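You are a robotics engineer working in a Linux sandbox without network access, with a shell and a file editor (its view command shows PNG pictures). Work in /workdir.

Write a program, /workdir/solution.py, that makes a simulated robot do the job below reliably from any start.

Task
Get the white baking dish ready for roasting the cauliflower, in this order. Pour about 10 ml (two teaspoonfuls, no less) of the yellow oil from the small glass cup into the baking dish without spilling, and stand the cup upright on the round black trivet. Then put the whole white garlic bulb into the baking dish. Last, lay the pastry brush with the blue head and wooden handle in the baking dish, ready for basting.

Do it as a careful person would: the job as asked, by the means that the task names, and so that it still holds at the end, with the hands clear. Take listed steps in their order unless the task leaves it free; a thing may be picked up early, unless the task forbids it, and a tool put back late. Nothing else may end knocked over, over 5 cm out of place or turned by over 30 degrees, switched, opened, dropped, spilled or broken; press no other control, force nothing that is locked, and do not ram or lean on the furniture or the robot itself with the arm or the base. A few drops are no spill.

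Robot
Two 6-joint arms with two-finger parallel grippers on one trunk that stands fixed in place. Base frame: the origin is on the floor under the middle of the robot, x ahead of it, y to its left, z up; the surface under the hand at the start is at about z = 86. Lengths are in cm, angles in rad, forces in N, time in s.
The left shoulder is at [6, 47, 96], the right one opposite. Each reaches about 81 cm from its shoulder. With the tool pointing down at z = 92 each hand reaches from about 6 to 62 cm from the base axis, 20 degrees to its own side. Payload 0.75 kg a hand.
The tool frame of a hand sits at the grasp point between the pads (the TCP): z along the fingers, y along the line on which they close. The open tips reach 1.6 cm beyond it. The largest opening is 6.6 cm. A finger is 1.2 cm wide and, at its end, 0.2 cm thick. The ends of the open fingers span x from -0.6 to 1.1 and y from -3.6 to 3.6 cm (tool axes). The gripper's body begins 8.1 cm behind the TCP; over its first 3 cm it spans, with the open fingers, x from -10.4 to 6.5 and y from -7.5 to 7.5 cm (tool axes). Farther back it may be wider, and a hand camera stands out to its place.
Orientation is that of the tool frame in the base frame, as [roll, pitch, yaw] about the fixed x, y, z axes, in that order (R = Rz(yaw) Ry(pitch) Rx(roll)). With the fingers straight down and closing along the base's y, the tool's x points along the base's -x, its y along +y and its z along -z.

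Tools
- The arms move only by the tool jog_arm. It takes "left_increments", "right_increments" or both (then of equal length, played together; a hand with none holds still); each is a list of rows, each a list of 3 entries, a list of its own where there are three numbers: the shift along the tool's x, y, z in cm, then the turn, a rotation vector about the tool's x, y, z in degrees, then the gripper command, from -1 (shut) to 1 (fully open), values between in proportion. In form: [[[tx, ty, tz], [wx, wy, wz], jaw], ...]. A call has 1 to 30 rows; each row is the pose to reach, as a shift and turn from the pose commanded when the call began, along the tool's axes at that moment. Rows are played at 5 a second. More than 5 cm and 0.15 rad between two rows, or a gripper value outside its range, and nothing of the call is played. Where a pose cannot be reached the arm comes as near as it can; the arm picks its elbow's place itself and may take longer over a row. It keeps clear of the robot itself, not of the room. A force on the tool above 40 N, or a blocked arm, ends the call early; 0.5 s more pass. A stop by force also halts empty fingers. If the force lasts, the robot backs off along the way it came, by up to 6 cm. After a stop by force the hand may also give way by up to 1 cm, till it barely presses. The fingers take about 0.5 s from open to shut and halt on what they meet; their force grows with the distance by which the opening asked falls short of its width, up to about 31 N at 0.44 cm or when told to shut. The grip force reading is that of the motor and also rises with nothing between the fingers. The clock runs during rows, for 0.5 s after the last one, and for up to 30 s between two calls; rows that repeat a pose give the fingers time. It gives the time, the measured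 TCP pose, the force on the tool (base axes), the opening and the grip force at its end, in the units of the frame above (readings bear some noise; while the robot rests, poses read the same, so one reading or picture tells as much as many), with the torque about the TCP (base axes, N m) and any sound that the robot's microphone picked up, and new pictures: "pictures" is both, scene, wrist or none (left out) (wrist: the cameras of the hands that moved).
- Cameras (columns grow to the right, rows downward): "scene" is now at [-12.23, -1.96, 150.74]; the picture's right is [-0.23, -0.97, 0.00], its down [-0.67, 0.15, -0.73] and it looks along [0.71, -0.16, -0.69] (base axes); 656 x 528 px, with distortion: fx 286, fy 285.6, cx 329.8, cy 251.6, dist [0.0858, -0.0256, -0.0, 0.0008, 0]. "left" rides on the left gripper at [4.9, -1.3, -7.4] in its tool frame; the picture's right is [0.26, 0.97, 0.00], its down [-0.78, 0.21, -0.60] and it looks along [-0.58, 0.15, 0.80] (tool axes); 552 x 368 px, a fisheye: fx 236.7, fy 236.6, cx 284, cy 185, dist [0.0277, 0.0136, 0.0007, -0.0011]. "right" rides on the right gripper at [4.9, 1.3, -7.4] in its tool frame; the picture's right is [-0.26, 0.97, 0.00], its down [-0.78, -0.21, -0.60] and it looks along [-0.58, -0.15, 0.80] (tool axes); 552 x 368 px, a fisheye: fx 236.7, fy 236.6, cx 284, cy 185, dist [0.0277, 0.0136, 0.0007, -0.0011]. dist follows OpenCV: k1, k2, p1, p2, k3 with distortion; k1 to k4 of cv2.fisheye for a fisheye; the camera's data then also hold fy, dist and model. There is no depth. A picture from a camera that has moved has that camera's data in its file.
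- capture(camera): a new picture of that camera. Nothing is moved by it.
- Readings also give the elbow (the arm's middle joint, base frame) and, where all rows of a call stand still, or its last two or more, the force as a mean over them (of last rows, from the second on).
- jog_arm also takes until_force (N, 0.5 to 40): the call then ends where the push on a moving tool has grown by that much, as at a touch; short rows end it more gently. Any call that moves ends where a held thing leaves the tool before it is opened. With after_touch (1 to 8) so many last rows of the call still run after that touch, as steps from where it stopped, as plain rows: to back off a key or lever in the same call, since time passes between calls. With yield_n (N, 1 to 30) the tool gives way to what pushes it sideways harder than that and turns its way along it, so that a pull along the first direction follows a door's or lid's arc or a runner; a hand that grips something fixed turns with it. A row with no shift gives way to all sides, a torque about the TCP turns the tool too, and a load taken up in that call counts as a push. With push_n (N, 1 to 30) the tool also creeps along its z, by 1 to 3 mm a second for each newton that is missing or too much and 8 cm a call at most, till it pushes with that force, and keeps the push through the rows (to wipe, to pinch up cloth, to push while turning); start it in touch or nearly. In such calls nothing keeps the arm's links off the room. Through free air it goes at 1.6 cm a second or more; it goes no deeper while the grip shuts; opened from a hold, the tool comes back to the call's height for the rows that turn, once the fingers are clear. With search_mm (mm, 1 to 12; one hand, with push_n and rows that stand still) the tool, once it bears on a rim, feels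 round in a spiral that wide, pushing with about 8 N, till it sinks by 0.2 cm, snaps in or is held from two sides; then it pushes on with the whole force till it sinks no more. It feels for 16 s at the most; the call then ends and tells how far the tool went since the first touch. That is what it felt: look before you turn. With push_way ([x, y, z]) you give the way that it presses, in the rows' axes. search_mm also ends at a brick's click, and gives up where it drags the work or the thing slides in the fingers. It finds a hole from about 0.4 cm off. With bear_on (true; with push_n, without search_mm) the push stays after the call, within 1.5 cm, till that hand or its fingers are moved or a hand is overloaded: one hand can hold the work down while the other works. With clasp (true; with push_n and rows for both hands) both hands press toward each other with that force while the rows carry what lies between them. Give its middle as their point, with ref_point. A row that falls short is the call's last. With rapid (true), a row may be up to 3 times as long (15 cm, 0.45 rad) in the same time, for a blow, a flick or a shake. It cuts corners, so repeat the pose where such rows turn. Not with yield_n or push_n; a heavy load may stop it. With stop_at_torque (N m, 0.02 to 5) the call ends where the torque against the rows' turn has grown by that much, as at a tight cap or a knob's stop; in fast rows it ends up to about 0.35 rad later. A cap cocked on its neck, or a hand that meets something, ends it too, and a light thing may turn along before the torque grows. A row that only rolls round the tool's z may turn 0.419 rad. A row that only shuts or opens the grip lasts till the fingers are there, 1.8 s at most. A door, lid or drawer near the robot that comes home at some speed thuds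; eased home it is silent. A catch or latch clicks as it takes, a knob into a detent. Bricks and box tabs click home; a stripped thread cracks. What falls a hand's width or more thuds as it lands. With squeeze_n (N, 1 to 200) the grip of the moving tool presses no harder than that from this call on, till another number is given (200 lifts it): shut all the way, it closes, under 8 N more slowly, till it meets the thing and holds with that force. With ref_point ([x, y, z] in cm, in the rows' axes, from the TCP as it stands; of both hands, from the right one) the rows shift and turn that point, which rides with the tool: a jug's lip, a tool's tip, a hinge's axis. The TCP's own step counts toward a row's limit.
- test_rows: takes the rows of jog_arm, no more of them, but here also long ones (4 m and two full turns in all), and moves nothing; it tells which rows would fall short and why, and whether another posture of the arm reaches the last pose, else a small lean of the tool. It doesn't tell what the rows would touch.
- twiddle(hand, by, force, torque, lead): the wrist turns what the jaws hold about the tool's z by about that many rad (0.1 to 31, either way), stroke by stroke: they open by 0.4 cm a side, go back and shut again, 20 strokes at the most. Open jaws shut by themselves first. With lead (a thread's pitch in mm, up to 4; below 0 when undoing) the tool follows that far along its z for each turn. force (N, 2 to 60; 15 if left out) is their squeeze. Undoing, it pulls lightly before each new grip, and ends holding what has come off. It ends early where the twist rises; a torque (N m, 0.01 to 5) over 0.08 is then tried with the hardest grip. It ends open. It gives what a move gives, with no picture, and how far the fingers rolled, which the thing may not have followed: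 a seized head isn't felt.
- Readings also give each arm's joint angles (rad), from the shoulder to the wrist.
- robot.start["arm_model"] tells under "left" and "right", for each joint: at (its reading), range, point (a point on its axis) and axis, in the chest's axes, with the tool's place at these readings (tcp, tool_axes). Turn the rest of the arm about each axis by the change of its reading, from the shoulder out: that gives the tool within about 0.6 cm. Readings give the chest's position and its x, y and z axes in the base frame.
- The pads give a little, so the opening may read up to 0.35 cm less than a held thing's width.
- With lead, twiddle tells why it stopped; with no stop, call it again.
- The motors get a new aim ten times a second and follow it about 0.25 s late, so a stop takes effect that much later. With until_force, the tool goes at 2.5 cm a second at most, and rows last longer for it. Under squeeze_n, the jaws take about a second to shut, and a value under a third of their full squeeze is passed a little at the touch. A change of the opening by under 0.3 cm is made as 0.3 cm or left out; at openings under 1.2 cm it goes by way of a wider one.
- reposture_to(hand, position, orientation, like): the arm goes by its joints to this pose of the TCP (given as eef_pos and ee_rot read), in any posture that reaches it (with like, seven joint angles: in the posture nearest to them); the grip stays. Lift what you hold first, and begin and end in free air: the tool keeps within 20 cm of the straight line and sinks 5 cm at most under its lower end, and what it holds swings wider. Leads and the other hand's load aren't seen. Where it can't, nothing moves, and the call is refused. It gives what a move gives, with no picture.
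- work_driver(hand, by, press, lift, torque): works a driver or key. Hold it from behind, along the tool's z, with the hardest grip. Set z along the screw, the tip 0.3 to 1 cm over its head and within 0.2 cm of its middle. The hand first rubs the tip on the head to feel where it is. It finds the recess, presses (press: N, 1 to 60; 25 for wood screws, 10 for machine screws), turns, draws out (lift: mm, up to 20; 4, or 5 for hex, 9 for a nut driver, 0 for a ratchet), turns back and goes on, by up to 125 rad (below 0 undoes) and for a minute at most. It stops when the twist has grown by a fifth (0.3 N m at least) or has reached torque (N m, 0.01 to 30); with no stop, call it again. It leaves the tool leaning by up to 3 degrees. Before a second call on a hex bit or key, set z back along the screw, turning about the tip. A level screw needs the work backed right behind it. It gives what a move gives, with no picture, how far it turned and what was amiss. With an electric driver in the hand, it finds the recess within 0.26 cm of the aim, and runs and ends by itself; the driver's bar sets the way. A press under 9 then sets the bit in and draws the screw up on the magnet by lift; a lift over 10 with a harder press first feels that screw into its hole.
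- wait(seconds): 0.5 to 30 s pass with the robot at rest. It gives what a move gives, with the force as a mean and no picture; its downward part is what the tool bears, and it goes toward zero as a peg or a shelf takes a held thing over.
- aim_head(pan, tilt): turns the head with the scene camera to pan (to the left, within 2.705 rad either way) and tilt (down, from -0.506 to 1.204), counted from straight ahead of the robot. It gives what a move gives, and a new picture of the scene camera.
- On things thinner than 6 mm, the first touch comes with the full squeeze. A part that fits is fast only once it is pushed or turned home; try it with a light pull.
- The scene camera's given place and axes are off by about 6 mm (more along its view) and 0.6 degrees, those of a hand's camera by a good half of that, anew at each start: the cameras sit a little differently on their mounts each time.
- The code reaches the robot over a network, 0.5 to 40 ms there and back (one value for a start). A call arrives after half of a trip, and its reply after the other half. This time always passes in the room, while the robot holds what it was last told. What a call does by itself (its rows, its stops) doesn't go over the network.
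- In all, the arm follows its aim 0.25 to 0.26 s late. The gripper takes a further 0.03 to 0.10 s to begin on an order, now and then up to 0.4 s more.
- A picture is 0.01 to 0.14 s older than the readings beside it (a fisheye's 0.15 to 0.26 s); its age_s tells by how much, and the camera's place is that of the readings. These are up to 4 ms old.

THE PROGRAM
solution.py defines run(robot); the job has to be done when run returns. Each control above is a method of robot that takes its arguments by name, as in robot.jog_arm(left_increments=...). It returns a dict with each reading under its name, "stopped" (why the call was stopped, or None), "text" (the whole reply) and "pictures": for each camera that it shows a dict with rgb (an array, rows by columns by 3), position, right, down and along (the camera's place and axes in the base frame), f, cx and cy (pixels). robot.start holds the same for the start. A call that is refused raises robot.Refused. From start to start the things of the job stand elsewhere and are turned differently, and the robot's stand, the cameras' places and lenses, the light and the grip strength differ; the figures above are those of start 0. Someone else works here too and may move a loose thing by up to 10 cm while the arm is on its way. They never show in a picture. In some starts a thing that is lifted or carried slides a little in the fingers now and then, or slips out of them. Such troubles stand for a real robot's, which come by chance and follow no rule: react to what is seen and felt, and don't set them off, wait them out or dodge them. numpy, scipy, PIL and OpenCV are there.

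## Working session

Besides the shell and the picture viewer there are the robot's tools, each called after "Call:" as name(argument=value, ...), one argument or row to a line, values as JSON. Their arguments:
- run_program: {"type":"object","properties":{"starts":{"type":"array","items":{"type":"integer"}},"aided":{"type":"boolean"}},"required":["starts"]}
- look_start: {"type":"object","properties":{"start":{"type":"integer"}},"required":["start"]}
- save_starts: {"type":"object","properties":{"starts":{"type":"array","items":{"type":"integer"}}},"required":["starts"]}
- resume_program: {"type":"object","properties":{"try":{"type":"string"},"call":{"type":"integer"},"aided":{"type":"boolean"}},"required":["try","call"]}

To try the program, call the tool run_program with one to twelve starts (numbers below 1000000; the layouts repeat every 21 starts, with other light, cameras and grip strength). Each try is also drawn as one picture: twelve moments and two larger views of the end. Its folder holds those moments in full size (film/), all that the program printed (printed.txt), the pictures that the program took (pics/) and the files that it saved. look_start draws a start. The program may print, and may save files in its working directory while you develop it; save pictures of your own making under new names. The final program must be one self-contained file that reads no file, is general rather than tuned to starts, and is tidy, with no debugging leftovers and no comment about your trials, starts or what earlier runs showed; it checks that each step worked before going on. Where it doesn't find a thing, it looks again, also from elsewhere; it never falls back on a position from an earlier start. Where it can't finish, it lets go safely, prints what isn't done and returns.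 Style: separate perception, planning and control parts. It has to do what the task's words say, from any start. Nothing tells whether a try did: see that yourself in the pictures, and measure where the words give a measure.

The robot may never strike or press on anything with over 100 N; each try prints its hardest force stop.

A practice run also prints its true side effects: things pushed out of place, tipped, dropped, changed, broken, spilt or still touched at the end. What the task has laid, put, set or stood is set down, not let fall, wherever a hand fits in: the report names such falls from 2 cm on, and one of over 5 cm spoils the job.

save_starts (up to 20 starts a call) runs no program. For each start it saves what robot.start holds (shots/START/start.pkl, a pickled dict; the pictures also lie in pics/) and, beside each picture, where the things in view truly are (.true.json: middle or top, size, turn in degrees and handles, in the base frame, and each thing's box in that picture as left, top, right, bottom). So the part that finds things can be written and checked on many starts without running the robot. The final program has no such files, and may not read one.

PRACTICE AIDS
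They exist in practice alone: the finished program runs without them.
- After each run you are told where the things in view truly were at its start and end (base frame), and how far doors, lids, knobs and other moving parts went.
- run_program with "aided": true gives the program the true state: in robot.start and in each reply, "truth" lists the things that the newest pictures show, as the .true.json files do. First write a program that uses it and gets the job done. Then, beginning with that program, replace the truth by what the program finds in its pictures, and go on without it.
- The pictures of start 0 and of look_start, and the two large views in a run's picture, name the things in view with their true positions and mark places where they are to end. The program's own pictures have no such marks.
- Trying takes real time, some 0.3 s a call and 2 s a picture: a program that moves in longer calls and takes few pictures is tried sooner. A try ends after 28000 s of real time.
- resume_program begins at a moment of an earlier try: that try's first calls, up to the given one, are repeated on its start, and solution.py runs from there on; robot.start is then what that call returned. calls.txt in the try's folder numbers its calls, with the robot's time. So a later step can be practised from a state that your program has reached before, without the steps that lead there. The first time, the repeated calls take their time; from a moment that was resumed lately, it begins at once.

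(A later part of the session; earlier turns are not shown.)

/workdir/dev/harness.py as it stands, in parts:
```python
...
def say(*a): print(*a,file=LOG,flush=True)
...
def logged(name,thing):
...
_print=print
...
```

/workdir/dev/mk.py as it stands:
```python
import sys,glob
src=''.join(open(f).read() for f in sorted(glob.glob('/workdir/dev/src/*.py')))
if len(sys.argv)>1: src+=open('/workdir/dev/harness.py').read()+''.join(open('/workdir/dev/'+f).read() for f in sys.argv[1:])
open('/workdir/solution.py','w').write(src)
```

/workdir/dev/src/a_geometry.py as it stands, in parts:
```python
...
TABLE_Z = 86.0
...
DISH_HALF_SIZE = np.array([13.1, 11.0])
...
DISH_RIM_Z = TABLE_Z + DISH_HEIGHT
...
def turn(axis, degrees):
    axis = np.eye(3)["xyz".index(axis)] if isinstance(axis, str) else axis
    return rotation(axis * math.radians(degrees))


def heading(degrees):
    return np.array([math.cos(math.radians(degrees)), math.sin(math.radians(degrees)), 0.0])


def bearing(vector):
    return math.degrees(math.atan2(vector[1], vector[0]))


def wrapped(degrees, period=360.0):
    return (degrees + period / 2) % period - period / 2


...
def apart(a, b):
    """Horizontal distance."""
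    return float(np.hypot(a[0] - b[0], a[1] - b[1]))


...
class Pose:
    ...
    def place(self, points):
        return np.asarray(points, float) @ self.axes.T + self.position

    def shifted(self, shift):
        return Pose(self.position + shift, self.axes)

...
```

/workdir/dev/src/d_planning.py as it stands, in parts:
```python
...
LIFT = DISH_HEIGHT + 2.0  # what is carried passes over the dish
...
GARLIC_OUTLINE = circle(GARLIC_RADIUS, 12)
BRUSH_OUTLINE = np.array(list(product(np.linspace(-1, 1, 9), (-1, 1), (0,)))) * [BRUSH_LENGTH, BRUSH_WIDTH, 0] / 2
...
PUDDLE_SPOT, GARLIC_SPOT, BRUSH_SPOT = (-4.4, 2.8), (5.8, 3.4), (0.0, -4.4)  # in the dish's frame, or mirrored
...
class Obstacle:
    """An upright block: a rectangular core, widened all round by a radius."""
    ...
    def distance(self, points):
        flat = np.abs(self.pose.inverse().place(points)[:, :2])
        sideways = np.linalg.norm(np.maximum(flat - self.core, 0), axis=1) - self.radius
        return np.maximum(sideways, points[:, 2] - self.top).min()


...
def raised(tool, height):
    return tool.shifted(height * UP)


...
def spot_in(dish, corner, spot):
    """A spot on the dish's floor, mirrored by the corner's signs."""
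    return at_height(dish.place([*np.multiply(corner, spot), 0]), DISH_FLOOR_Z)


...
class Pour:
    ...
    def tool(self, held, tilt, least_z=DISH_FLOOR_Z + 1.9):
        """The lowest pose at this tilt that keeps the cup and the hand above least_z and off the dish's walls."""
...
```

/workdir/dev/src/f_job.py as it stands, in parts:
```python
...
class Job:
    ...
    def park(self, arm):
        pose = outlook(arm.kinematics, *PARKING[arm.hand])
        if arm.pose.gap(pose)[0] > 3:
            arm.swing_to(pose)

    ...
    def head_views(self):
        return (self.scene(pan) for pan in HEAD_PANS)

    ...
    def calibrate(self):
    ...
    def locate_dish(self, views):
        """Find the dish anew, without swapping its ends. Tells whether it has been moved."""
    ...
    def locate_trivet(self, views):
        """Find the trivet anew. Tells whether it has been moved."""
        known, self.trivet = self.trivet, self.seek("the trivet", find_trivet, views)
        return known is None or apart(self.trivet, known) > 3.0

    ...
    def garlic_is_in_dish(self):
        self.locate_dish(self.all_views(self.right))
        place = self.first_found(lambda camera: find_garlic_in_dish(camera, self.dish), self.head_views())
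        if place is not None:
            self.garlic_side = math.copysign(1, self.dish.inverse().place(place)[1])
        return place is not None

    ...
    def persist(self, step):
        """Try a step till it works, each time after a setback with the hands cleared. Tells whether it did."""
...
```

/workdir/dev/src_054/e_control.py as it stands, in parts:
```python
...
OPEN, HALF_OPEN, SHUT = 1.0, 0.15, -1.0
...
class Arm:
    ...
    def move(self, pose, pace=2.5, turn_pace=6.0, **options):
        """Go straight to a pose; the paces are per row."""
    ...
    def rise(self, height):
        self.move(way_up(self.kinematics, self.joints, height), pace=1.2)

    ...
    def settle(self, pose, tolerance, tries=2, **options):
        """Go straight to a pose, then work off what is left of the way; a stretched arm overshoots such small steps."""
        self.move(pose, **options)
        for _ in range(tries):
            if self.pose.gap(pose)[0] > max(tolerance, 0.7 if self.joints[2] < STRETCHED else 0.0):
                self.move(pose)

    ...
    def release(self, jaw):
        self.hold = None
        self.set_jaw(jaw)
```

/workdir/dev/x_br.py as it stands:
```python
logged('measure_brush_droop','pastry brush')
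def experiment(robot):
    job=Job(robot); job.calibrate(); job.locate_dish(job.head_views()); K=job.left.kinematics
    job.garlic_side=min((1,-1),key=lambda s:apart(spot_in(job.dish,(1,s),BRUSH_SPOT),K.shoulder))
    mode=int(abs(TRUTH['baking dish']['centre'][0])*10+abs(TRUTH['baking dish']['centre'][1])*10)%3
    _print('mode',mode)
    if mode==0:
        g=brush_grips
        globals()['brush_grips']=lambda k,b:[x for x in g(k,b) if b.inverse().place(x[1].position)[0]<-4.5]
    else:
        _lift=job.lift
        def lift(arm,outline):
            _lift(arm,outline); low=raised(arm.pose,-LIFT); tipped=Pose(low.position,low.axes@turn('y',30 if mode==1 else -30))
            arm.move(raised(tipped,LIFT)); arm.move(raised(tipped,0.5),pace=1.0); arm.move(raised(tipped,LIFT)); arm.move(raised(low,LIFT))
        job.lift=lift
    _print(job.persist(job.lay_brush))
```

```bash
cd /workdir/dev; tail -32 ../runs/056_start520014/log.txt | cut -c1-190; python mk.py x_br.py
```

```text
#145 t214.7 r [ 48.3 -28.   95.8] err [-0.1  0.  -0. ] [-0.  0.  0.] q [ 1.6  0.   1.1 -0. ] w 5.49 
#146 t217.9 r [ 46.6 -10.3  96.4] err [-0.2  0.1 -0.2] [-0.  1.  0.] q [ 1.1  0.   1.3 -0. ] w 5.49 
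    dish_misfit s -0.00 q0.28 0.3s | true ([42.5, -4.7, 88.7], 87.0, 0) 
#148 t220.6 r [ 46.6 -10.3  90.4] err [-0.1  0.  -0.2] [0. 0. 0.] q [ 1.2  0.   1.2 -0. ] w 5.49 
    dish_misfit s 0.00 q0.21 0.4s | true ([42.5, -4.7, 88.7], 87.0, 0) 
#150 t223.0 r [ 46.6 -10.3  89. ] err [-0.1  0.  -0.1] [0. 0. 0.] q [ 1.2  0.   1.1 -0. ] w 5.49 
#152 t227.7 r [ 46.4 -10.3  97.2] err [ 0.   0.1 -0. ] [-0.  0. -0.] q [1.  0.  1.4 0. ] w 6.6 
#153 t232.1 r [ 32.3 -56.6 112. ] err [0.2 0.  0.6] [-0. -1. -0.] q [1.6 0.  1.7 0. ] w 6.6 
    find_dish s [43.46 -4.59 86.  ] yaw 86 tilt 0.0 q0.20 0.3s | true ([42.5, -4.7, 88.7], 87.0, 0) 
    find_garlic_in_dish s [45.86 -9.79 86.6 ] q0.00 0.0s | true ([45.8, -10.4, 89.2], 163.0, 0) 
    find_dish s [43.61 -4.24 86.  ] yaw 89 tilt 0.0 q0.20 0.3s | true ([42.5, -4.7, 88.7], 87.0, 0) 
    find_brush s [45.97 24.29 86.  ] yaw -101 tilt 0.0 q0.58 0.1s | true ([45.6, 24.0, 86.6], -102.0, 0) 
#158 t238.7 l [45.7 22.9 99.9] err [0.  0.1 0. ] [ 0. -0. -0.] q [ 1.1 -0.3  1.7  2. ] w 3.81 
#159 t240.6 l [45.7 22.9 93.9] err [ 0.  -0.1  0.2] [-0. -0. -0.] q [ 1.3 -0.3  1.5  2.1] w 3.81 
    find_brush w [46.31 24.26 86.  ] yaw -102 tilt 0.0 q0.61 0.1s | true ([45.6, 24.0, 86.6], -102.0, 0) 
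#161 t242.9 l [46.  22.9 90.4] err [ 0.1  0.  -0.1] [ 0. -0.  0.] q [ 1.3 -0.3  1.4  2.1] w 3.81 
    find_brush w [46.34 24.25 86.  ] yaw -102 tilt 0.0 q0.66 0.4s | true ([45.6, 24.0, 86.6], -102.0, 0) 
#163 t245.4 l [46.1 22.9 87.9] err [ 0.1 -0.   0.1] [ 0. -0.  0.] q [ 1.4 -0.3  1.4  2.1] w 3.81 
    take 2.1 32.8
#165 t250.5 l [46.2 22.8 95.3] err [-0. -0. -0.] [ 0.  0. -0.] q [ 1.2 -0.3  1.6  2.1] w 2.1 
    measure_brush_droop w 0.11 q0.00 0.3s | true ([45.7, 24.0, 94.0], -102.0, 0) 
#168 t258.8 l [39.1 -2.7 95.9] err [ 0.1  0.2 -0.2] [ 1. -0.  0.] q [ 0.8  0.2  1.3 -0.7] w 2.1 
    dish_misfit s 0.00 q0.13 0.4s | true ([42.5, -4.7, 88.7], 87.0, 0) 
#170 t261.5 l [39.1 -2.7 89.9] err [ 0.2  0.1 -0. ] [ 0. -0.  0.] q [ 1.   0.2  1.1 -0.8] w 2.1 
    dish_misfit s -0.01 q0.06 0.4s | true ([42.5, -4.7, 88.7], 87.0, 0) 
#172 t263.9 l [39.1 -2.7 88.5] err [-0.1  0.1 -0.1] [ 0.  0. -0.] q [ 1.   0.3  1.1 -0.8] w 2.1 
#174 t269.0 l [39.  -2.6 96.9] err [0.1 0.1 0.1] [ 0. -0.  0.] q [ 0.8  0.2  1.3 -0.7] w 3.0 
#175 t273.6 l [ 33.9  49.4 112. ] err [-0.  -0.2 -0.3] [-1.  0. -0.] q [ 1.6  0.   1.8 -0. ] w 3.0 
    find_dish s [43.33 -4.55 86.  ] yaw 87 tilt 0.0 q0.18 0.3s | true ([42.5, -4.7, 88.7], 87.0, 0) 
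    find_brush s [38.69 -4.19 86.6 ] yaw 89 tilt 0.0 q0.62 0.3s | true ([38.0, -4.5, 87.2], 89.0, 0) 
    find_brush_in_dish s [38.69 -4.19 86.6 ] yaw 89 tilt 0.0 q0.62 0.3s | true ([38.0, -4.5, 87.2], 89.0, 0) 
PRINT Done.
```

Call:
run_program(
  starts=[0,1,3,5,6,7,10,14,16,18],
  aided=true,
)

```text
start 0: the program ran to its end; ended at 172 s after 106 calls; force stops 0; side effects: none; picture: runs/057_start0/film.png
truly, at the start (base frame, cm): glass oil cup middle [78.0, -29.3, 88.2], turned 175.0 degrees; baking dish middle [35.4, -1.8, 88.7], turned -171.0 degrees; trivet middle [35.0, -48.8, 86.9], turned 35.0 degrees; garlic bulb middle [34.1, -29.1, 88.6], turned 96.0 degrees; pastry brush middle [46.0, 23.8, 86.6], turned -42.0 degrees; hot plate dial middle [59.4, 50.5, 89.2], turned to -0.0 degrees (shut 0.0, open -240.0); seasoning dish middle [58.2, -26.8, 87.2], turned -91.0 degrees; pepper dish middle [58.8, -14.8, 87.2], turned -90.0 degrees
truly, at the end (base frame, cm): glass oil cup middle [78.0, -29.3, 88.2], turned 175.0 degrees; baking dish middle [35.4, -1.8, 88.7], turned -171.0 degrees; trivet middle [35.0, -48.8, 86.9], turned 35.0 degrees; garlic bulb middle [34.1, -29.1, 88.6], turned 96.0 degrees; pastry brush middle [34.8, 2.7, 87.2], turned 6.0 degrees; hot plate dial middle [59.4, 50.5, 89.2], turned to -0.0 degrees (shut 0.0, open -240.0); teaspoon middle [57.5, -63.0, 86.7], turned -86.0 degrees; steel pot middle [73.5, 53.5, 99.9], turned -90.0 degrees; hot plate middle [73.4, 53.5, 89.7], turned -90.0 degrees
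truly, parts that move: hot plate dial turns from 0 (shut) to -240 (open) degrees: -0 at the start, -0 to -0 on the way, -0 at the end
mode 0
Setback: the brush is no longer where it was.
Setback: the left hand lost what it held.
Setback: the left hand lost what it held.
True

start 1: the program ran to its end; ended at 134 s after 70 calls; force stops 0; side effects: none; picture: runs/057_start1/film.png
truly, at the start (base frame, cm): glass oil cup middle [75.5, -28.5, 88.2], turned 64.0 degrees; baking dish middle [38.0, -6.0, 88.7], turned -90.0 degrees; trivet middle [54.5, -41.7, 86.9], turned 79.0 degrees; garlic bulb middle [38.2, -35.6, 88.6], turned -128.0 degrees; pastry brush middle [40.0, 20.0, 86.6], turned -10.0 degrees; hot plate dial middle [59.4, 50.5, 89.2], turned to -0.0 degrees (shut 0.0, open -240.0); steel pot middle [73.5, 53.5, 99.9], turned -90.0 degrees; seasoning dish middle [58.2, -26.8, 87.2], turned -91.0 degrees; pepper dish middle [58.8, -14.8, 87.2], turned -90.0 degrees; hot plate middle [73.4, 53.5, 89.7], turned -90.0 degrees; salt dish middle [59.0, -4.0, 87.2], turned -91.0 degrees
truly, at the end (base frame, cm): glass oil cup middle [75.5, -28.5, 88.2], turned 64.0 degrees; baking dish middle [38.0, -6.0, 88.7], turned -90.0 degrees; trivet middle [54.5, -41.7, 86.9], turned 79.0 degrees; garlic bulb middle [38.2, -35.6, 88.6], turned -128.0 degrees; pastry brush middle [33.5, -6.5, 87.2], turned 90.0 degrees; hot plate dial middle [59.4, 50.5, 89.2], turned to -0.0 degrees (shut 0.0, open -240.0); teaspoon middle [57.5, -63.0, 86.7], turned -86.0 degrees; steel pot middle [73.5, 53.5, 99.9], turned -90.0 degrees
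truly, parts that move: hot plate dial turns from 0 (shut) to -240 (open) degrees: -0 at the start, -0 to -0 on the way, -0 at the end
mode 2
Setback: the brush is no longer where it was.
True

start 3: the program ran to its end; ended at 121 s after 63 calls; force stops 0; side effects: none; picture: runs/057_start3/film.png
truly, at the start (base frame, cm): glass oil cup middle [73.1, -24.3, 88.2], turned -148.0 degrees; baking dish middle [37.9, -0.7, 88.7], turned -86.0 degrees; trivet middle [54.7, -42.9, 86.9], turned -177.0 degrees; garlic bulb middle [38.2, -35.4, 88.6], turned 175.0 degrees; pastry brush middle [46.8, 27.6, 86.6], turned -155.0 degrees; seasoning dish middle [58.2, -26.8, 87.2], turned -91.0 degrees; pepper dish middle [58.8, -14.8, 87.2], turned -90.0 degrees; salt dish middle [59.0, -4.0, 87.2], turned -91.0 degrees
truly, at the end (base frame, cm): glass oil cup middle [73.1, -24.3, 88.2], turned -148.0 degrees; baking dish middle [37.9, -0.7, 88.7], turned -86.0 degrees; trivet middle [54.7, -42.9, 86.9], turned -177.0 degrees; garlic bulb middle [38.2, -35.4, 88.6], turned 175.0 degrees; pastry brush middle [33.6, -0.8, 87.2], turned 94.0 degrees; hot plate dial middle [59.4, 50.5, 89.2], turned to -0.0 degrees (shut 0.0, open -240.0); teaspoon middle [57.5, -63.0, 86.7], turned -86.0 degrees; steel pot middle [73.5, 53.5, 99.9], turned -90.0 degrees; hot plate middle [73.4, 53.5, 89.7], turned -90.0 degrees
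truly, parts that move: hot plate dial turns from 0 (shut) to -240 (open) degrees: -0 at the start, -0 to -0 on the way, -0 at the end
mode 2
True

start 5: the program ran to its end; ended at 122 s after 63 calls; force stops 0; side effects: none; picture: runs/057_start5/film.png
truly, at the start (base frame, cm): glass oil cup middle [74.3, -26.7, 88.2], turned -59.0 degrees; baking dish middle [37.1, -2.6, 88.7], turned 113.0 degrees; trivet middle [52.2, -40.7, 86.9], turned 179.0 degrees; garlic bulb middle [38.7, -27.6, 88.6], turned 3.0 degrees; pastry brush middle [43.2, 28.6, 86.6], turned 128.0 degrees; seasoning dish middle [58.2, -26.8, 87.2], turned -91.0 degrees; pepper dish middle [58.8, -14.8, 87.2], turned -90.0 degrees; salt dish middle [59.0, -4.0, 87.2], turned -91.0 degrees
truly, at the end (base frame, cm): glass oil cup middle [74.3, -26.7, 88.2], turned -59.0 degrees; baking dish middle [37.1, -2.6, 88.7], turned 113.0 degrees; trivet middle [52.2, -40.7, 86.9], turned 179.0 degrees; garlic bulb middle [38.7, -27.6, 88.6], turned 3.0 degrees; pastry brush middle [33.0, -4.6, 87.2], turned 113.0 degrees; hot plate dial middle [59.4, 50.5, 89.2], turned to -0.0 degrees (shut 0.0, open -240.0); teaspoon middle [57.5, -63.0, 86.7], turned -86.0 degrees; steel pot middle [73.5, 53.5, 99.9], turned -90.0 degrees
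truly, parts that move: hot plate dial turns from 0 (shut) to -240 (open) degrees: -0 at the start, -0 to -0 on the way, -0 at the end
mode 1
True

start 6: the program ran to its end; ended at 103 s after 56 calls; force stops 0; side effects: none; picture: runs/057_start6/film.png
truly, at the start (base frame, cm): glass oil cup middle [77.2, -23.5, 88.2], turned 100.0 degrees; baking dish middle [35.4, -1.2, 88.7], turned 0.0 degrees; trivet middle [32.6, -44.8, 86.9], turned 13.0 degrees; garlic bulb middle [32.0, -21.3, 88.6], turned -163.0 degrees; pastry brush middle [30.7, 30.9, 86.6], turned 6.0 degrees; hot plate dial middle [59.4, 55.5, 89.2], turned to -0.0 degrees (shut 0.0, open -240.0); seasoning dish middle [58.2, -21.8, 87.2], turned -91.0 degrees; steel pot middle [73.5, 58.5, 99.9], turned -90.0 degrees; pepper dish middle [58.8, -9.8, 87.2], turned -90.0 degrees; hot plate middle [73.4, 58.5, 89.7], turned -90.0 degrees
truly, at the end (base frame, cm): glass oil cup middle [77.2, -23.5, 88.2], turned 100.0 degrees; baking dish middle [35.4, -1.2, 88.7], turned 0.0 degrees; trivet middle [32.6, -44.8, 86.9], turned 13.0 degrees; garlic bulb middle [32.0, -21.3, 88.6], turned -163.0 degrees; pastry brush middle [34.4, 3.5, 87.2], turned -1.0 degrees; hot plate dial middle [59.4, 55.5, 89.2], turned to -0.0 degrees (shut 0.0, open -240.0); teaspoon middle [57.5, -58.0, 86.7], turned -86.0 degrees; steel pot middle [73.5, 58.5, 99.9], turned -90.0 degrees; whisk middle [68.0, -71.5, 88.3], turned 2.0 degrees
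truly, parts that move: hot plate dial turns from 0 (shut) to -240 (open) degrees: -0 at the start, -0 to -0 on the way, -0 at the end
mode 0
True

start 7: the program ran to its end; ended at 115 s after 61 calls; force stops 0; side effects: none; picture: runs/057_start7/film.png
truly, at the start (base frame, cm): glass oil cup middle [69.8, -26.6, 88.2], turned 34.0 degrees; baking dish middle [35.4, -9.8, 88.7], turned 1.0 degrees; trivet middle [34.8, -50.0, 86.9], turned -5.0 degrees; garlic bulb middle [38.6, -29.1, 88.6], turned 160.0 degrees; pastry brush middle [46.4, 23.7, 86.6], turned 20.0 degrees; hot plate dial middle [59.4, 50.5, 89.2], turned to -0.0 degrees (shut 0.0, open -240.0); seasoning dish middle [58.2, -26.9, 87.2], turned -91.0 degrees; steel pot middle [73.5, 53.5, 99.9], turned -90.0 degrees; teaspoon middle [57.5, -63.0, 86.7], turned -86.0 degrees; hot plate middle [73.4, 53.5, 89.7], turned -90.0 degrees; pepper dish middle [58.8, -14.8, 87.2], turned -90.0 degrees
truly, at the end (base frame, cm): glass oil cup middle [69.8, -26.6, 88.2], turned 34.0 degrees; baking dish middle [35.4, -9.7, 88.7], turned 1.0 degrees; trivet middle [34.8, -50.0, 86.9], turned -5.0 degrees; garlic bulb middle [38.6, -29.1, 88.6], turned 160.0 degrees; pastry brush middle [35.1, -5.4, 87.2], turned 0.0 degrees; hot plate dial middle [59.4, 50.5, 89.2], turned to -0.0 degrees (shut 0.0, open -240.0); teaspoon middle [57.5, -63.0, 86.7], turned -86.0 degrees; steel pot middle [73.5, 53.5, 99.9], turned -90.0 degrees; hot plate middle [73.4, 53.5, 89.7], turned -90.0 degrees
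truly, parts that move: hot plate dial turns from 0 (shut) to -240 (open) degrees: -0 at the start, -0 to -0 on the way, -0 at the end
mode 2
True

start 10: the program ran to its end; ended at 108 s after 58 calls; force stops 0; side effects: none; picture: runs/057_start10/film.png
truly, at the start (base frame, cm): glass oil cup middle [68.8, -24.1, 88.2], turned 179.0 degrees; baking dish middle [34.5, 4.5, 88.7], turned -2.0 degrees; trivet middle [42.1, -39.1, 86.9], turned 171.0 degrees; garlic bulb middle [30.7, -15.1, 88.6], turned -101.0 degrees; pastry brush middle [40.2, 30.0, 86.6], turned 159.0 degrees; salt dish middle [59.0, 1.0, 87.2], turned -91.0 degrees; pepper dish middle [58.8, -9.8, 87.2], turned -90.0 degrees; teaspoon middle [57.5, -58.0, 86.7], turned -86.0 degrees
truly, at the end (base frame, cm): glass oil cup middle [68.8, -24.1, 88.2], turned 179.0 degrees; baking dish middle [34.5, 4.5, 88.7], turned -2.0 degrees; trivet middle [42.1, -39.1, 86.9], turned 171.0 degrees; garlic bulb middle [30.7, -15.1, 88.6], turned -101.0 degrees; pastry brush middle [34.1, 8.8, 87.2], turned 180.0 degrees; hot plate dial middle [59.4, 55.5, 89.2], turned to -0.0 degrees (shut 0.0, open -240.0); teaspoon middle [57.5, -58.0, 86.7], turned -86.0 degrees; steel pot middle [73.5, 58.5, 99.9], turned -90.0 degrees; whisk middle [68.0, -71.5, 88.3], turned 2.0 degrees
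truly, parts that move: hot plate dial turns from 0 (shut) to -240 (open) degrees: -0 at the start, -0 to -0 on the way, -0 at the end
mode 0
True

start 14: the program ran to its end; ended at 170 s after 95 calls; force stops 0; side effects: none; picture: runs/057_start14/film.png
truly, at the start (base frame, cm): glass oil cup middle [79.3, -28.6, 88.2], turned 169.0 degrees; baking dish middle [43.0, -6.0, 88.7], turned -90.0 degrees; trivet middle [55.8, -42.8, 86.9], turned 82.0 degrees; garlic bulb middle [34.0, -36.9, 88.6], turned -95.0 degrees; pastry brush middle [37.1, 20.7, 86.6], turned -38.0 degrees; hot plate dial middle [64.4, 50.5, 89.2], turned to -0.0 degrees (shut 0.0, open -240.0); seasoning dish middle [63.2, -26.8, 87.2], turned -91.0 degrees; pepper dish middle [63.8, -14.8, 87.2], turned -90.0 degrees; steel pot middle [78.5, 53.5, 99.9], turned -90.0 degrees; hot plate middle [78.4, 53.5, 89.7], turned -90.0 degrees
truly, at the end (base frame, cm): glass oil cup middle [79.3, -28.6, 88.2], turned 169.0 degrees; baking dish middle [43.0, -6.0, 88.7], turned -90.0 degrees; trivet middle [55.8, -42.8, 86.9], turned 82.0 degrees; garlic bulb middle [34.0, -36.9, 88.6], turned -95.0 degrees; pastry brush middle [38.6, -6.0, 87.1], turned -88.0 degrees; hot plate dial middle [64.4, 50.5, 89.2], turned to -0.0 degrees (shut 0.0, open -240.0); teaspoon middle [62.5, -63.0, 86.7], turned -86.0 degrees
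truly, parts that move: hot plate dial turns from 0 (shut) to -240 (open) degrees: -0 at the start, -0 to -0 on the way, -0 at the end
mode 1
Setback: the brush is no longer where it was.
Setback: the left hand lost what it held.
True

start 16: the program ran to its end; ended at 140 s after 71 calls; force stops 0; side effects: none; picture: runs/057_start16/film.png
truly, at the start (base frame, cm): glass oil cup middle [69.1, -18.2, 88.2], turned -83.0 degrees; baking dish middle [37.0, 3.0, 88.7], turned -83.0 degrees; trivet middle [31.5, -34.7, 86.9], turned -12.0 degrees; garlic bulb middle [32.3, -18.6, 88.6], turned -110.0 degrees; pastry brush middle [35.1, 34.5, 86.6], turned 74.0 degrees; salt dish middle [59.0, 6.0, 87.2], turned -91.0 degrees; pepper dish middle [58.8, -4.8, 87.2], turned -90.0 degrees; teaspoon middle [57.5, -53.0, 86.7], turned -86.0 degrees
truly, at the end (base frame, cm): glass oil cup middle [69.1, -18.2, 88.2], turned -83.0 degrees; baking dish middle [37.0, 3.0, 88.7], turned -83.0 degrees; trivet middle [31.5, -34.7, 86.9], turned -12.0 degrees; garlic bulb middle [32.3, -18.6, 88.6], turned -110.0 degrees; pastry brush middle [32.4, 2.3, 87.2], turned 96.0 degrees; hot plate dial middle [59.4, 60.5, 89.2], turned to -0.0 degrees (shut 0.0, open -240.0); teaspoon middle [57.5, -53.0, 86.7], turned -86.0 degrees; whisk middle [68.0, -66.5, 88.3], turned 2.0 degrees; steel pot middle [73.5, 63.5, 99.9], turned -90.0 degrees
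truly, parts that move: hot plate dial turns from 0 (shut) to -240 (open) degrees: -0 at the start, -0 to -0 on the way, -0 at the end
mode 1
Setback: the brush is no longer where it was.
True

start 18: the program ran to its end; ended at 121 s after 62 calls; force stops 0; side effects: none; picture: runs/057_start18/film.png
truly, at the start (base frame, cm): glass oil cup middle [79.2, -24.2, 88.2], turned -17.0 degrees; baking dish middle [39.2, -10.1, 88.7], turned 99.0 degrees; trivet middle [59.8, -42.4, 86.9], turned -84.0 degrees; garlic bulb middle [42.3, -36.9, 88.6], turned 171.0 degrees; pastry brush middle [50.9, 26.5, 86.6], turned 103.0 degrees; hot plate dial middle [64.4, 50.5, 89.2], turned to -0.0 degrees (shut 0.0, open -240.0); seasoning dish middle [63.2, -26.9, 87.2], turned -91.0 degrees; steel pot middle [78.5, 53.5, 99.9], turned -90.0 degrees; pepper dish middle [63.8, -14.8, 87.2], turned -90.0 degrees; hot plate middle [78.4, 53.5, 89.7], turned -90.0 degrees
truly, at the end (base frame, cm): glass oil cup middle [79.2, -24.2, 88.2], turned -17.0 degrees; baking dish middle [39.2, -10.1, 88.7], turned 99.0 degrees; trivet middle [59.8, -42.4, 86.9], turned -84.0 degrees; garlic bulb middle [42.3, -36.9, 88.6], turned 171.0 degrees; pastry brush middle [35.1, -11.1, 87.2], turned 98.0 degrees; hot plate dial middle [64.4, 50.5, 89.2], turned to -0.0 degrees (shut 0.0, open -240.0); teaspoon middle [62.5, -63.0, 86.7], turned -86.0 degrees
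truly, parts that move: hot plate dial turns from 0 (shut) to -240 (open) degrees: -0 at the start, -0 to -0 on the way, -0 at the end
mode 1
True
```

```bash
cd /workdir/dev; grep -E "take|droop|PRINT|STOP|SOUND" ../runs/057_start*/log.txt | cut -c13-170; grep -B6 "lost what" ../runs/057_start0/log.txt | cut -c1-150; cat > x_under.py <<'E'
logged('measure_brush_droop','pastry brush')
def experiment(robot):
    job=Job(robot); job.calibrate(); _print(job.garlic_is_in_dish(),job.garlic_side)
    _print(job.persist(job.lay_brush))
E
python mk.py x_under.py
```

```text
start0/log.txt:PRINT Setback: the brush is no longer where it was.
start0/log.txt:    take 1.63 23.1
start0/log.txt:STOPPED 54 stopped in row 9 (left hand): the held thing left the tool; the commanded pose is now the measured one
start0/log.txt:PRINT Setback: the left hand lost what it held.
start0/log.txt:    take 1.62 30.5
start0/log.txt:STOPPED 74 stopped in row 6 (left hand): the held thing left the tool; the commanded pose is now the measured one
start0/log.txt:PRINT Setback: the left hand lost what it held.
start0/log.txt:    take 1.63 27.1
start0/log.txt:    measure_brush_droop w 0.00 q0.00 0.3s | true ([47.7, 31.8, 94.0], -42.0, 1) 
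start1/log.txt:PRINT Setback: the brush is no longer where it was.
start1/log.txt:    take 2.05 32.3
start1/log.txt:    measure_brush_droop w 4.78 q0.00 0.3s | true ([46.6, 25.4, 94.7], -10.0, 28) 
start10/log.txt:    take 1.63 20.9
start10/log.txt:    measure_brush_droop w 0.92 q0.00 0.3s | true ([40.4, 30.2, 94.3], 159.0, 1) 
start14/log.txt:PRINT Setback: the brush is no longer where it was.
start14/log.txt:    take 2.02 32.6
start14/log.txt:STOPPED 58 stopped in row 5 (left hand): the held thing left the tool; the commanded pose is now the measured one
start14/log.txt:PRINT Setback: the left hand lost what it held.
start14/log.txt:    take 2.11 33.0
start14/log.txt:    measure_brush_droop w 4.56 q0.00 0.3s | true ([48.2, 19.3, 92.9], -38.0, 152) 
start16/log.txt:PRINT Setback: the brush is no longer where it was.
start16/log.txt:    take 2.06 32.6
start16/log.txt:    measure_brush_droop w 4.00 q0.00 0.3s | true ([29.9, 29.9, 94.9], 74.0, 21) 
start18/log.txt:    take 2.11 23.8
start18/log.txt:    measure_brush_droop w 4.29 q0.00 0.5s | true ([50.9, 26.7, 94.8], 103.0, 25) 
start3/log.txt:    take 2.06 32.5
start3/log.txt:    measure_brush_droop w 5.57 q0.00 0.3s | true ([46.6, 27.7, 93.1], -156.0, 27) 
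start5/log.txt:    take 2.07 22.7
start5/log.txt:    measure_brush_droop w 4.10 q0.00 0.9s | true ([43.1, 29.0, 94.7], 129.0, 22) 
start6/log.txt:    take 1.63 22.2
start6/log.txt:    measure_brush_droop w 0.35 q0.00 0.3s | true ([30.7, 30.9, 93.9], 5.0, 0) 
start7/log.txt:    take 2.02 24.5
start7/log.txt:    measure_brush_droop w 4.04 q0.00 0.6s | true ([46.4, 23.9, 94.6], 19.0, 26) 
#50 t89.6 l [43.7 35.1 90.2] err [0.  0.2 0.1] [-0. -0.  0.] q [ 1.8  0.   1.1 -0.4] w 3.8 
    find_brush w [48.27 31.24 86.  ] yaw -39 tilt 0.0 q0.82 0.3s | true ([48.4, 31.0, 86.6], -39.0, 0) 
#52 t92.0 l [43.6 35.  87.7] err [ 0.1  0.  -0. ] [-0.  0. -0.] q [ 1.8  0.   1.  -0.4] w 3.81 
    take 1.63 23.1
STOPPED 54 stopped in row 9 (left hand): the held thing left the tool; the commanded pose is now the measured one
#54 t97.2 l [43.6 35.  95.1] err [-0.1 -0.2 -0.3] [-0.  0. -0.] q [ 1.7 -0.   1.2 -0.4] w 0.0 stopped in row 9 (left hand): the held thing left the to
PRINT Setback: the left hand lost what it held.
--
#70 t116.1 l [43.  35.6 90.2] err [-0.1 -0.3 -0.1] [ 0. -0.  0.] q [ 1.8 -0.   1.1 -0.4] w 3.78 
    find_brush w [47.71 31.71 86.  ] yaw -40 tilt 0.0 q0.82 0.2s | true ([47.8, 31.5, 86.6], -39.0, 0) 
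#72 t118.4 l [43.1 35.6 87.7] err [ 0. -0.  0.] [ 0. -0. -0.] q [ 1.9 -0.   1.  -0.4] w 3.78 
    take 1.62 30.5
STOPPED 74 stopped in row 6 (left hand): the held thing left the tool; the commanded pose is now the measured one
#74 t123.5 l [43.1 35.6 95.1] err [ 0.   0.  -2.5] [ 0.  0. -0.] q [ 1.8 -0.   1.2 -0.4] w 0.0 stopped in row 6 (left hand): the held thing left the t
PRINT Setback: the left hand lost what it held.
```

Call:
resume_program(
  try="054_start520014",
  call=161,
  aided=true,
)

```text
start 520014: the program ran to its end; ended at 352 s after 58 calls; force stops 0; side effects: none; picture: runs/058_start520014/film.png
truly, at the start (base frame, cm): glass oil cup middle [73.1, -34.8, 88.2], turned -82.0 degrees; baking dish middle [42.5, -4.7, 88.7], turned 87.0 degrees; trivet middle [36.8, -45.4, 86.9], turned 167.0 degrees; garlic bulb middle [47.5, -28.1, 88.6], turned 145.0 degrees; pastry brush middle [45.6, 24.0, 86.6], turned -102.0 degrees; hot plate dial middle [64.4, 50.5, 89.2], turned to -0.0 degrees (shut 0.0, open -240.0); steel pot middle [78.5, 53.5, 99.9], turned -90.0 degrees; hot plate middle [78.4, 53.5, 89.7], turned -90.0 degrees
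truly, at the end (base frame, cm): glass oil cup middle [37.0, -45.4, 90.0], turned -130.0 degrees; baking dish middle [42.5, -4.7, 88.7], turned 87.0 degrees; trivet middle [36.8, -45.4, 86.9], turned 167.0 degrees; garlic bulb middle [46.0, -10.5, 89.2], turned 163.0 degrees; pastry brush middle [38.1, -4.2, 87.2], turned -91.0 degrees; hot plate dial middle [64.4, 50.5, 89.2], turned to -0.0 degrees (shut 0.0, open -240.0); teaspoon middle [62.5, -63.0, 86.7], turned -86.0 degrees
truly, parts that move: hot plate dial turns from 0 (shut) to -240 (open) degrees: -0 at the start, -0 to -0 on the way, -0 at the end
True -1.0
True
```

```bash
cd /workdir/dev; tail -26 ../runs/058_start520014/log.txt | cut -c1-170; grep -h -B1 "left the tool" ../runs/0[3-5]*/log.txt | grep STOPPED | cut -c1-60 | sort | uniq -c | sort -rn | head -30
```

```text
    find_dish s [43.64 -4.26 86.  ] yaw 88 tilt 0.0 q0.21 0.3s | true ([42.5, -4.7, 88.7], 87.0, 0) 
    find_garlic_in_dish s [46.64 -9.86 86.6 ] q0.00 0.0s | true ([46.0, -10.5, 89.2], 163.0, 0) 
    find_dish s [43.55 -4.48 86.  ] yaw 88 tilt 0.0 q0.21 0.3s | true ([42.5, -4.7, 88.7], 87.0, 0) 
    find_brush s [48.42 19.   86.  ] yaw -104 tilt 0.0 q0.37 0.4s | true ([48.0, 18.7, 86.6], -104.0, 0) 
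#37 t315.4 l [48.3 18.4 99.9] err [0.3 0.4 0.1] [ 1. -0.  1.] q [ 1.1  0.3  1.5 -1.4] w 3.81 
#38 t317.4 l [48.3 18.4 93.9] err [-0.   0.2 -0.1] [0. 0. 0.] q [ 1.3  0.3  1.3 -1.4] w 3.81 
    find_brush w [48.77 19.01 86.  ] yaw -103 tilt 0.0 q0.58 0.2s | true ([48.0, 18.7, 86.6], -104.0, 0) 
#40 t319.5 l [48.6 18.4 90.4] err [-0.  -0.   0.1] [ 0. -0. -0.] q [ 1.3  0.4  1.2 -1.5] w 3.81 
    find_brush w [48.89 18.64 86.  ] yaw -105 tilt 0.0 q0.60 0.2s | true ([48.0, 18.7, 86.6], -104.0, 0) 
#42 t321.9 l [48.7 18.1 87.9] err [-0.1  0.1 -0.2] [-0.  0.  0.] q [ 1.4  0.4  1.1 -1.5] w 3.81 
    take 2.01 32.6
#44 t326.6 l [49.7 22.1 88. ] err [ 0.2 -0.2  0.4] [-0. -1. -0.] q [ 1.4  0.4  1.2 -1.6] w 2.01 
#45 t329.3 l [49.9 22.  95.9] err [ 0.1  0.1 -0.1] [ 0. -0. -0.] q [ 1.3  0.4  1.3 -1.5] w 2.01 
    measure_brush_droop w 0.33 q0.00 0.3s | true ([49.4, 22.5, 94.7], -105.0, 2) 
#47 t334.0 l [38.8 -4.8 95.7] err [ 0.3  0.2 -0.6] [ 1.  0. -0.] q [ 0.9  0.1  1.2 -0.7] w 2.01 
#48 t335.4 l [38.8 -4.8 95.7] err [-0.1  0.  -0.6] [ 1.  0. -0.] q [ 0.9  0.1  1.2 -0.7] w 2.01 
#49 t336.7 l [38.8 -4.8 95.7] err [-0.2  0.1 -0.4] [1. 1. 0.] q [ 0.9  0.1  1.2 -0.7] w 2.01 
    dish_misfit s 0.00 q0.12 0.4s | true ([42.5, -4.7, 88.7], 87.0, 0) 
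#51 t339.5 l [38.8 -4.8 89.7] err [-0.  -0.1  0.3] [-0.  0. -0.] q [ 1.   0.1  1.  -0.7] w 2.01 
    dish_misfit s -0.05 q0.02 0.4s | true ([42.5, -4.7, 88.7], 87.0, 0) 
#53 t341.9 l [38.8 -4.8 88.3] err [0.1 0.1 0. ] [0. 0. 0.] q [ 1.   0.1  1.  -0.7] w 2.01 
#55 t347.0 l [38.9 -4.7 96.9] err [ 0.   0.  -0.1] [ 0. -0. -0.] q [ 0.8  0.1  1.2 -0.7] w 3.0 
#56 t351.7 l [ 33.9  49.4 112. ] err [-0.  -0.5  0.2] [-1. -0. -1.] q [ 1.6  0.   1.8 -0. ] w 3.0 
    find_dish s [43.38 -4.68 86.  ] yaw 85 tilt 0.0 q0.18 0.2s | true ([42.5, -4.7, 88.7], 87.0, 0) 
    find_brush s [38.78 -4.04 86.6 ] yaw -90 tilt 0.0 q0.63 0.2s | true ([38.1, -4.2, 87.2], -91.0, 0) 
    find_brush_in_dish s [38.78 -4.04 86.6 ] yaw -90 tilt 0.0 q0.63 0.2s | true ([38.1, -4.2, 87.2], -91.0, 0) 
      1 STOPPED 74 stopped in row 6 (left hand): the held thing left
      1 STOPPED 58 stopped in row 5 (left hand): the held thing left
      1 STOPPED 54 stopped in row 9 (left hand): the held thing left
      1 STOPPED 152 stopped in row 7 (left hand): the held thing lef
      1 STOPPED 152 stopped in row 6 (left hand): the held thing lef
      1 STOPPED 152 stopped in row 5 (left hand): the held thing lef
      1 STOPPED 152 stopped in row 10 (left hand): the held thing le
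      1 STOPPED 151 stopped in row 9 (left hand): the held thing lef
```

```bash
cd /workdir/dev; cat > x_tight.py <<'E'
logged('measure_brush_droop','pastry brush')
def experiment(robot):
    job=Job(robot); job.calibrate(); job.locate_dish(job.head_views()); job.locate_trivet(job.head_views())
    K=job.link.kinematics; dish=job.dish
    job.corners=[min(job.corners,key=lambda c:apart(spot_in(dish,c,BRUSH_SPOT),K['left'].shoulder)+apart(spot_in(dish,c,GARLIC_SPOT),K['right'].shoulder))]
    g=np.random.default_rng(int(abs(dish.position[0])*1000))
    body=Obstacle(dish,DISH_HALF_SIZE-3.8,3.8,DISH_RIM_Z); handle=Obstacle(dish,np.array([14.5,5.0]),1.0,DISH_RIM_Z); foot=Obstacle(dish,DISH_HALF_SIZE-1.0-3.1,3.1,DISH_RIM_Z)
    class Placed(Exception): pass
    def misplace(arm,goals_for,jaw,droop=0):
        held=arm.hold.held; garlic=arm.hand=='right'; tool=raised(arm.pose,0.3-LIFT); thing=tool@held
        yaw=bearing(dish.position-thing.position)+g.uniform(-20,20)
        if garlic:
            d=wrapped(yaw-bearing(-tool.axes[:,0]),180); R=turn('z',d); tool=Pose(thing.position+R@(tool.position-thing.position),R@tool.axes)
        H=np.array([[x,(y-(1.4 if z>-6 and not garlic else 0))*s,z] for s in(1,-1) for x,y,z in ((.5,3.6,1.6),(.5,4.2,-.5),(.5,4.8,-2.5),(.5,5.5,-4),(.5,6.2,-5.5),(2,7.5,-8.1),(6.5,3.5,-8.1),(-10.4,1,-8.1))])
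        def ok(t):
            p=(t@held).place(GARLIC_OUTLINE if garlic else BRUSH_OUTLINE*[1,.7,1]); p[:,2]=TABLE_Z
            return min(o.distance(t.place(H)) for o in(body,handle))>0.6 and foot.distance(p)>0.7 and (not garlic or handle.distance(p)>-1.0)
        s=0
        while s<16 and ok(tool.shifted((s+0.2)*heading(yaw))): s+=0.2
        arm.move(raised(tool,LIFT)); arm.move(tool,pace=1.2); arm.settle(tool.shifted(s*heading(yaw)),0.3,pace=1.0); arm.move(raised(arm.pose,-0.3)); arm.release(OPEN if garlic else HALF_OPEN); arm.rise(12); job.park(arm)
        _print('shifted',arm.hand,round(s,1)); raise Placed
    for step in (job.put_garlic,job.lay_brush):
        job.lay_in_dish=misplace
        try: job.persist(step)
        except Placed: pass
        del job.lay_in_dish; job.garlic_lifted=job.brush_lifted=False; say('NORMAL')
        _print(job.persist(step))
E
python mk.py x_tight.py
```

```text
(no output)
```

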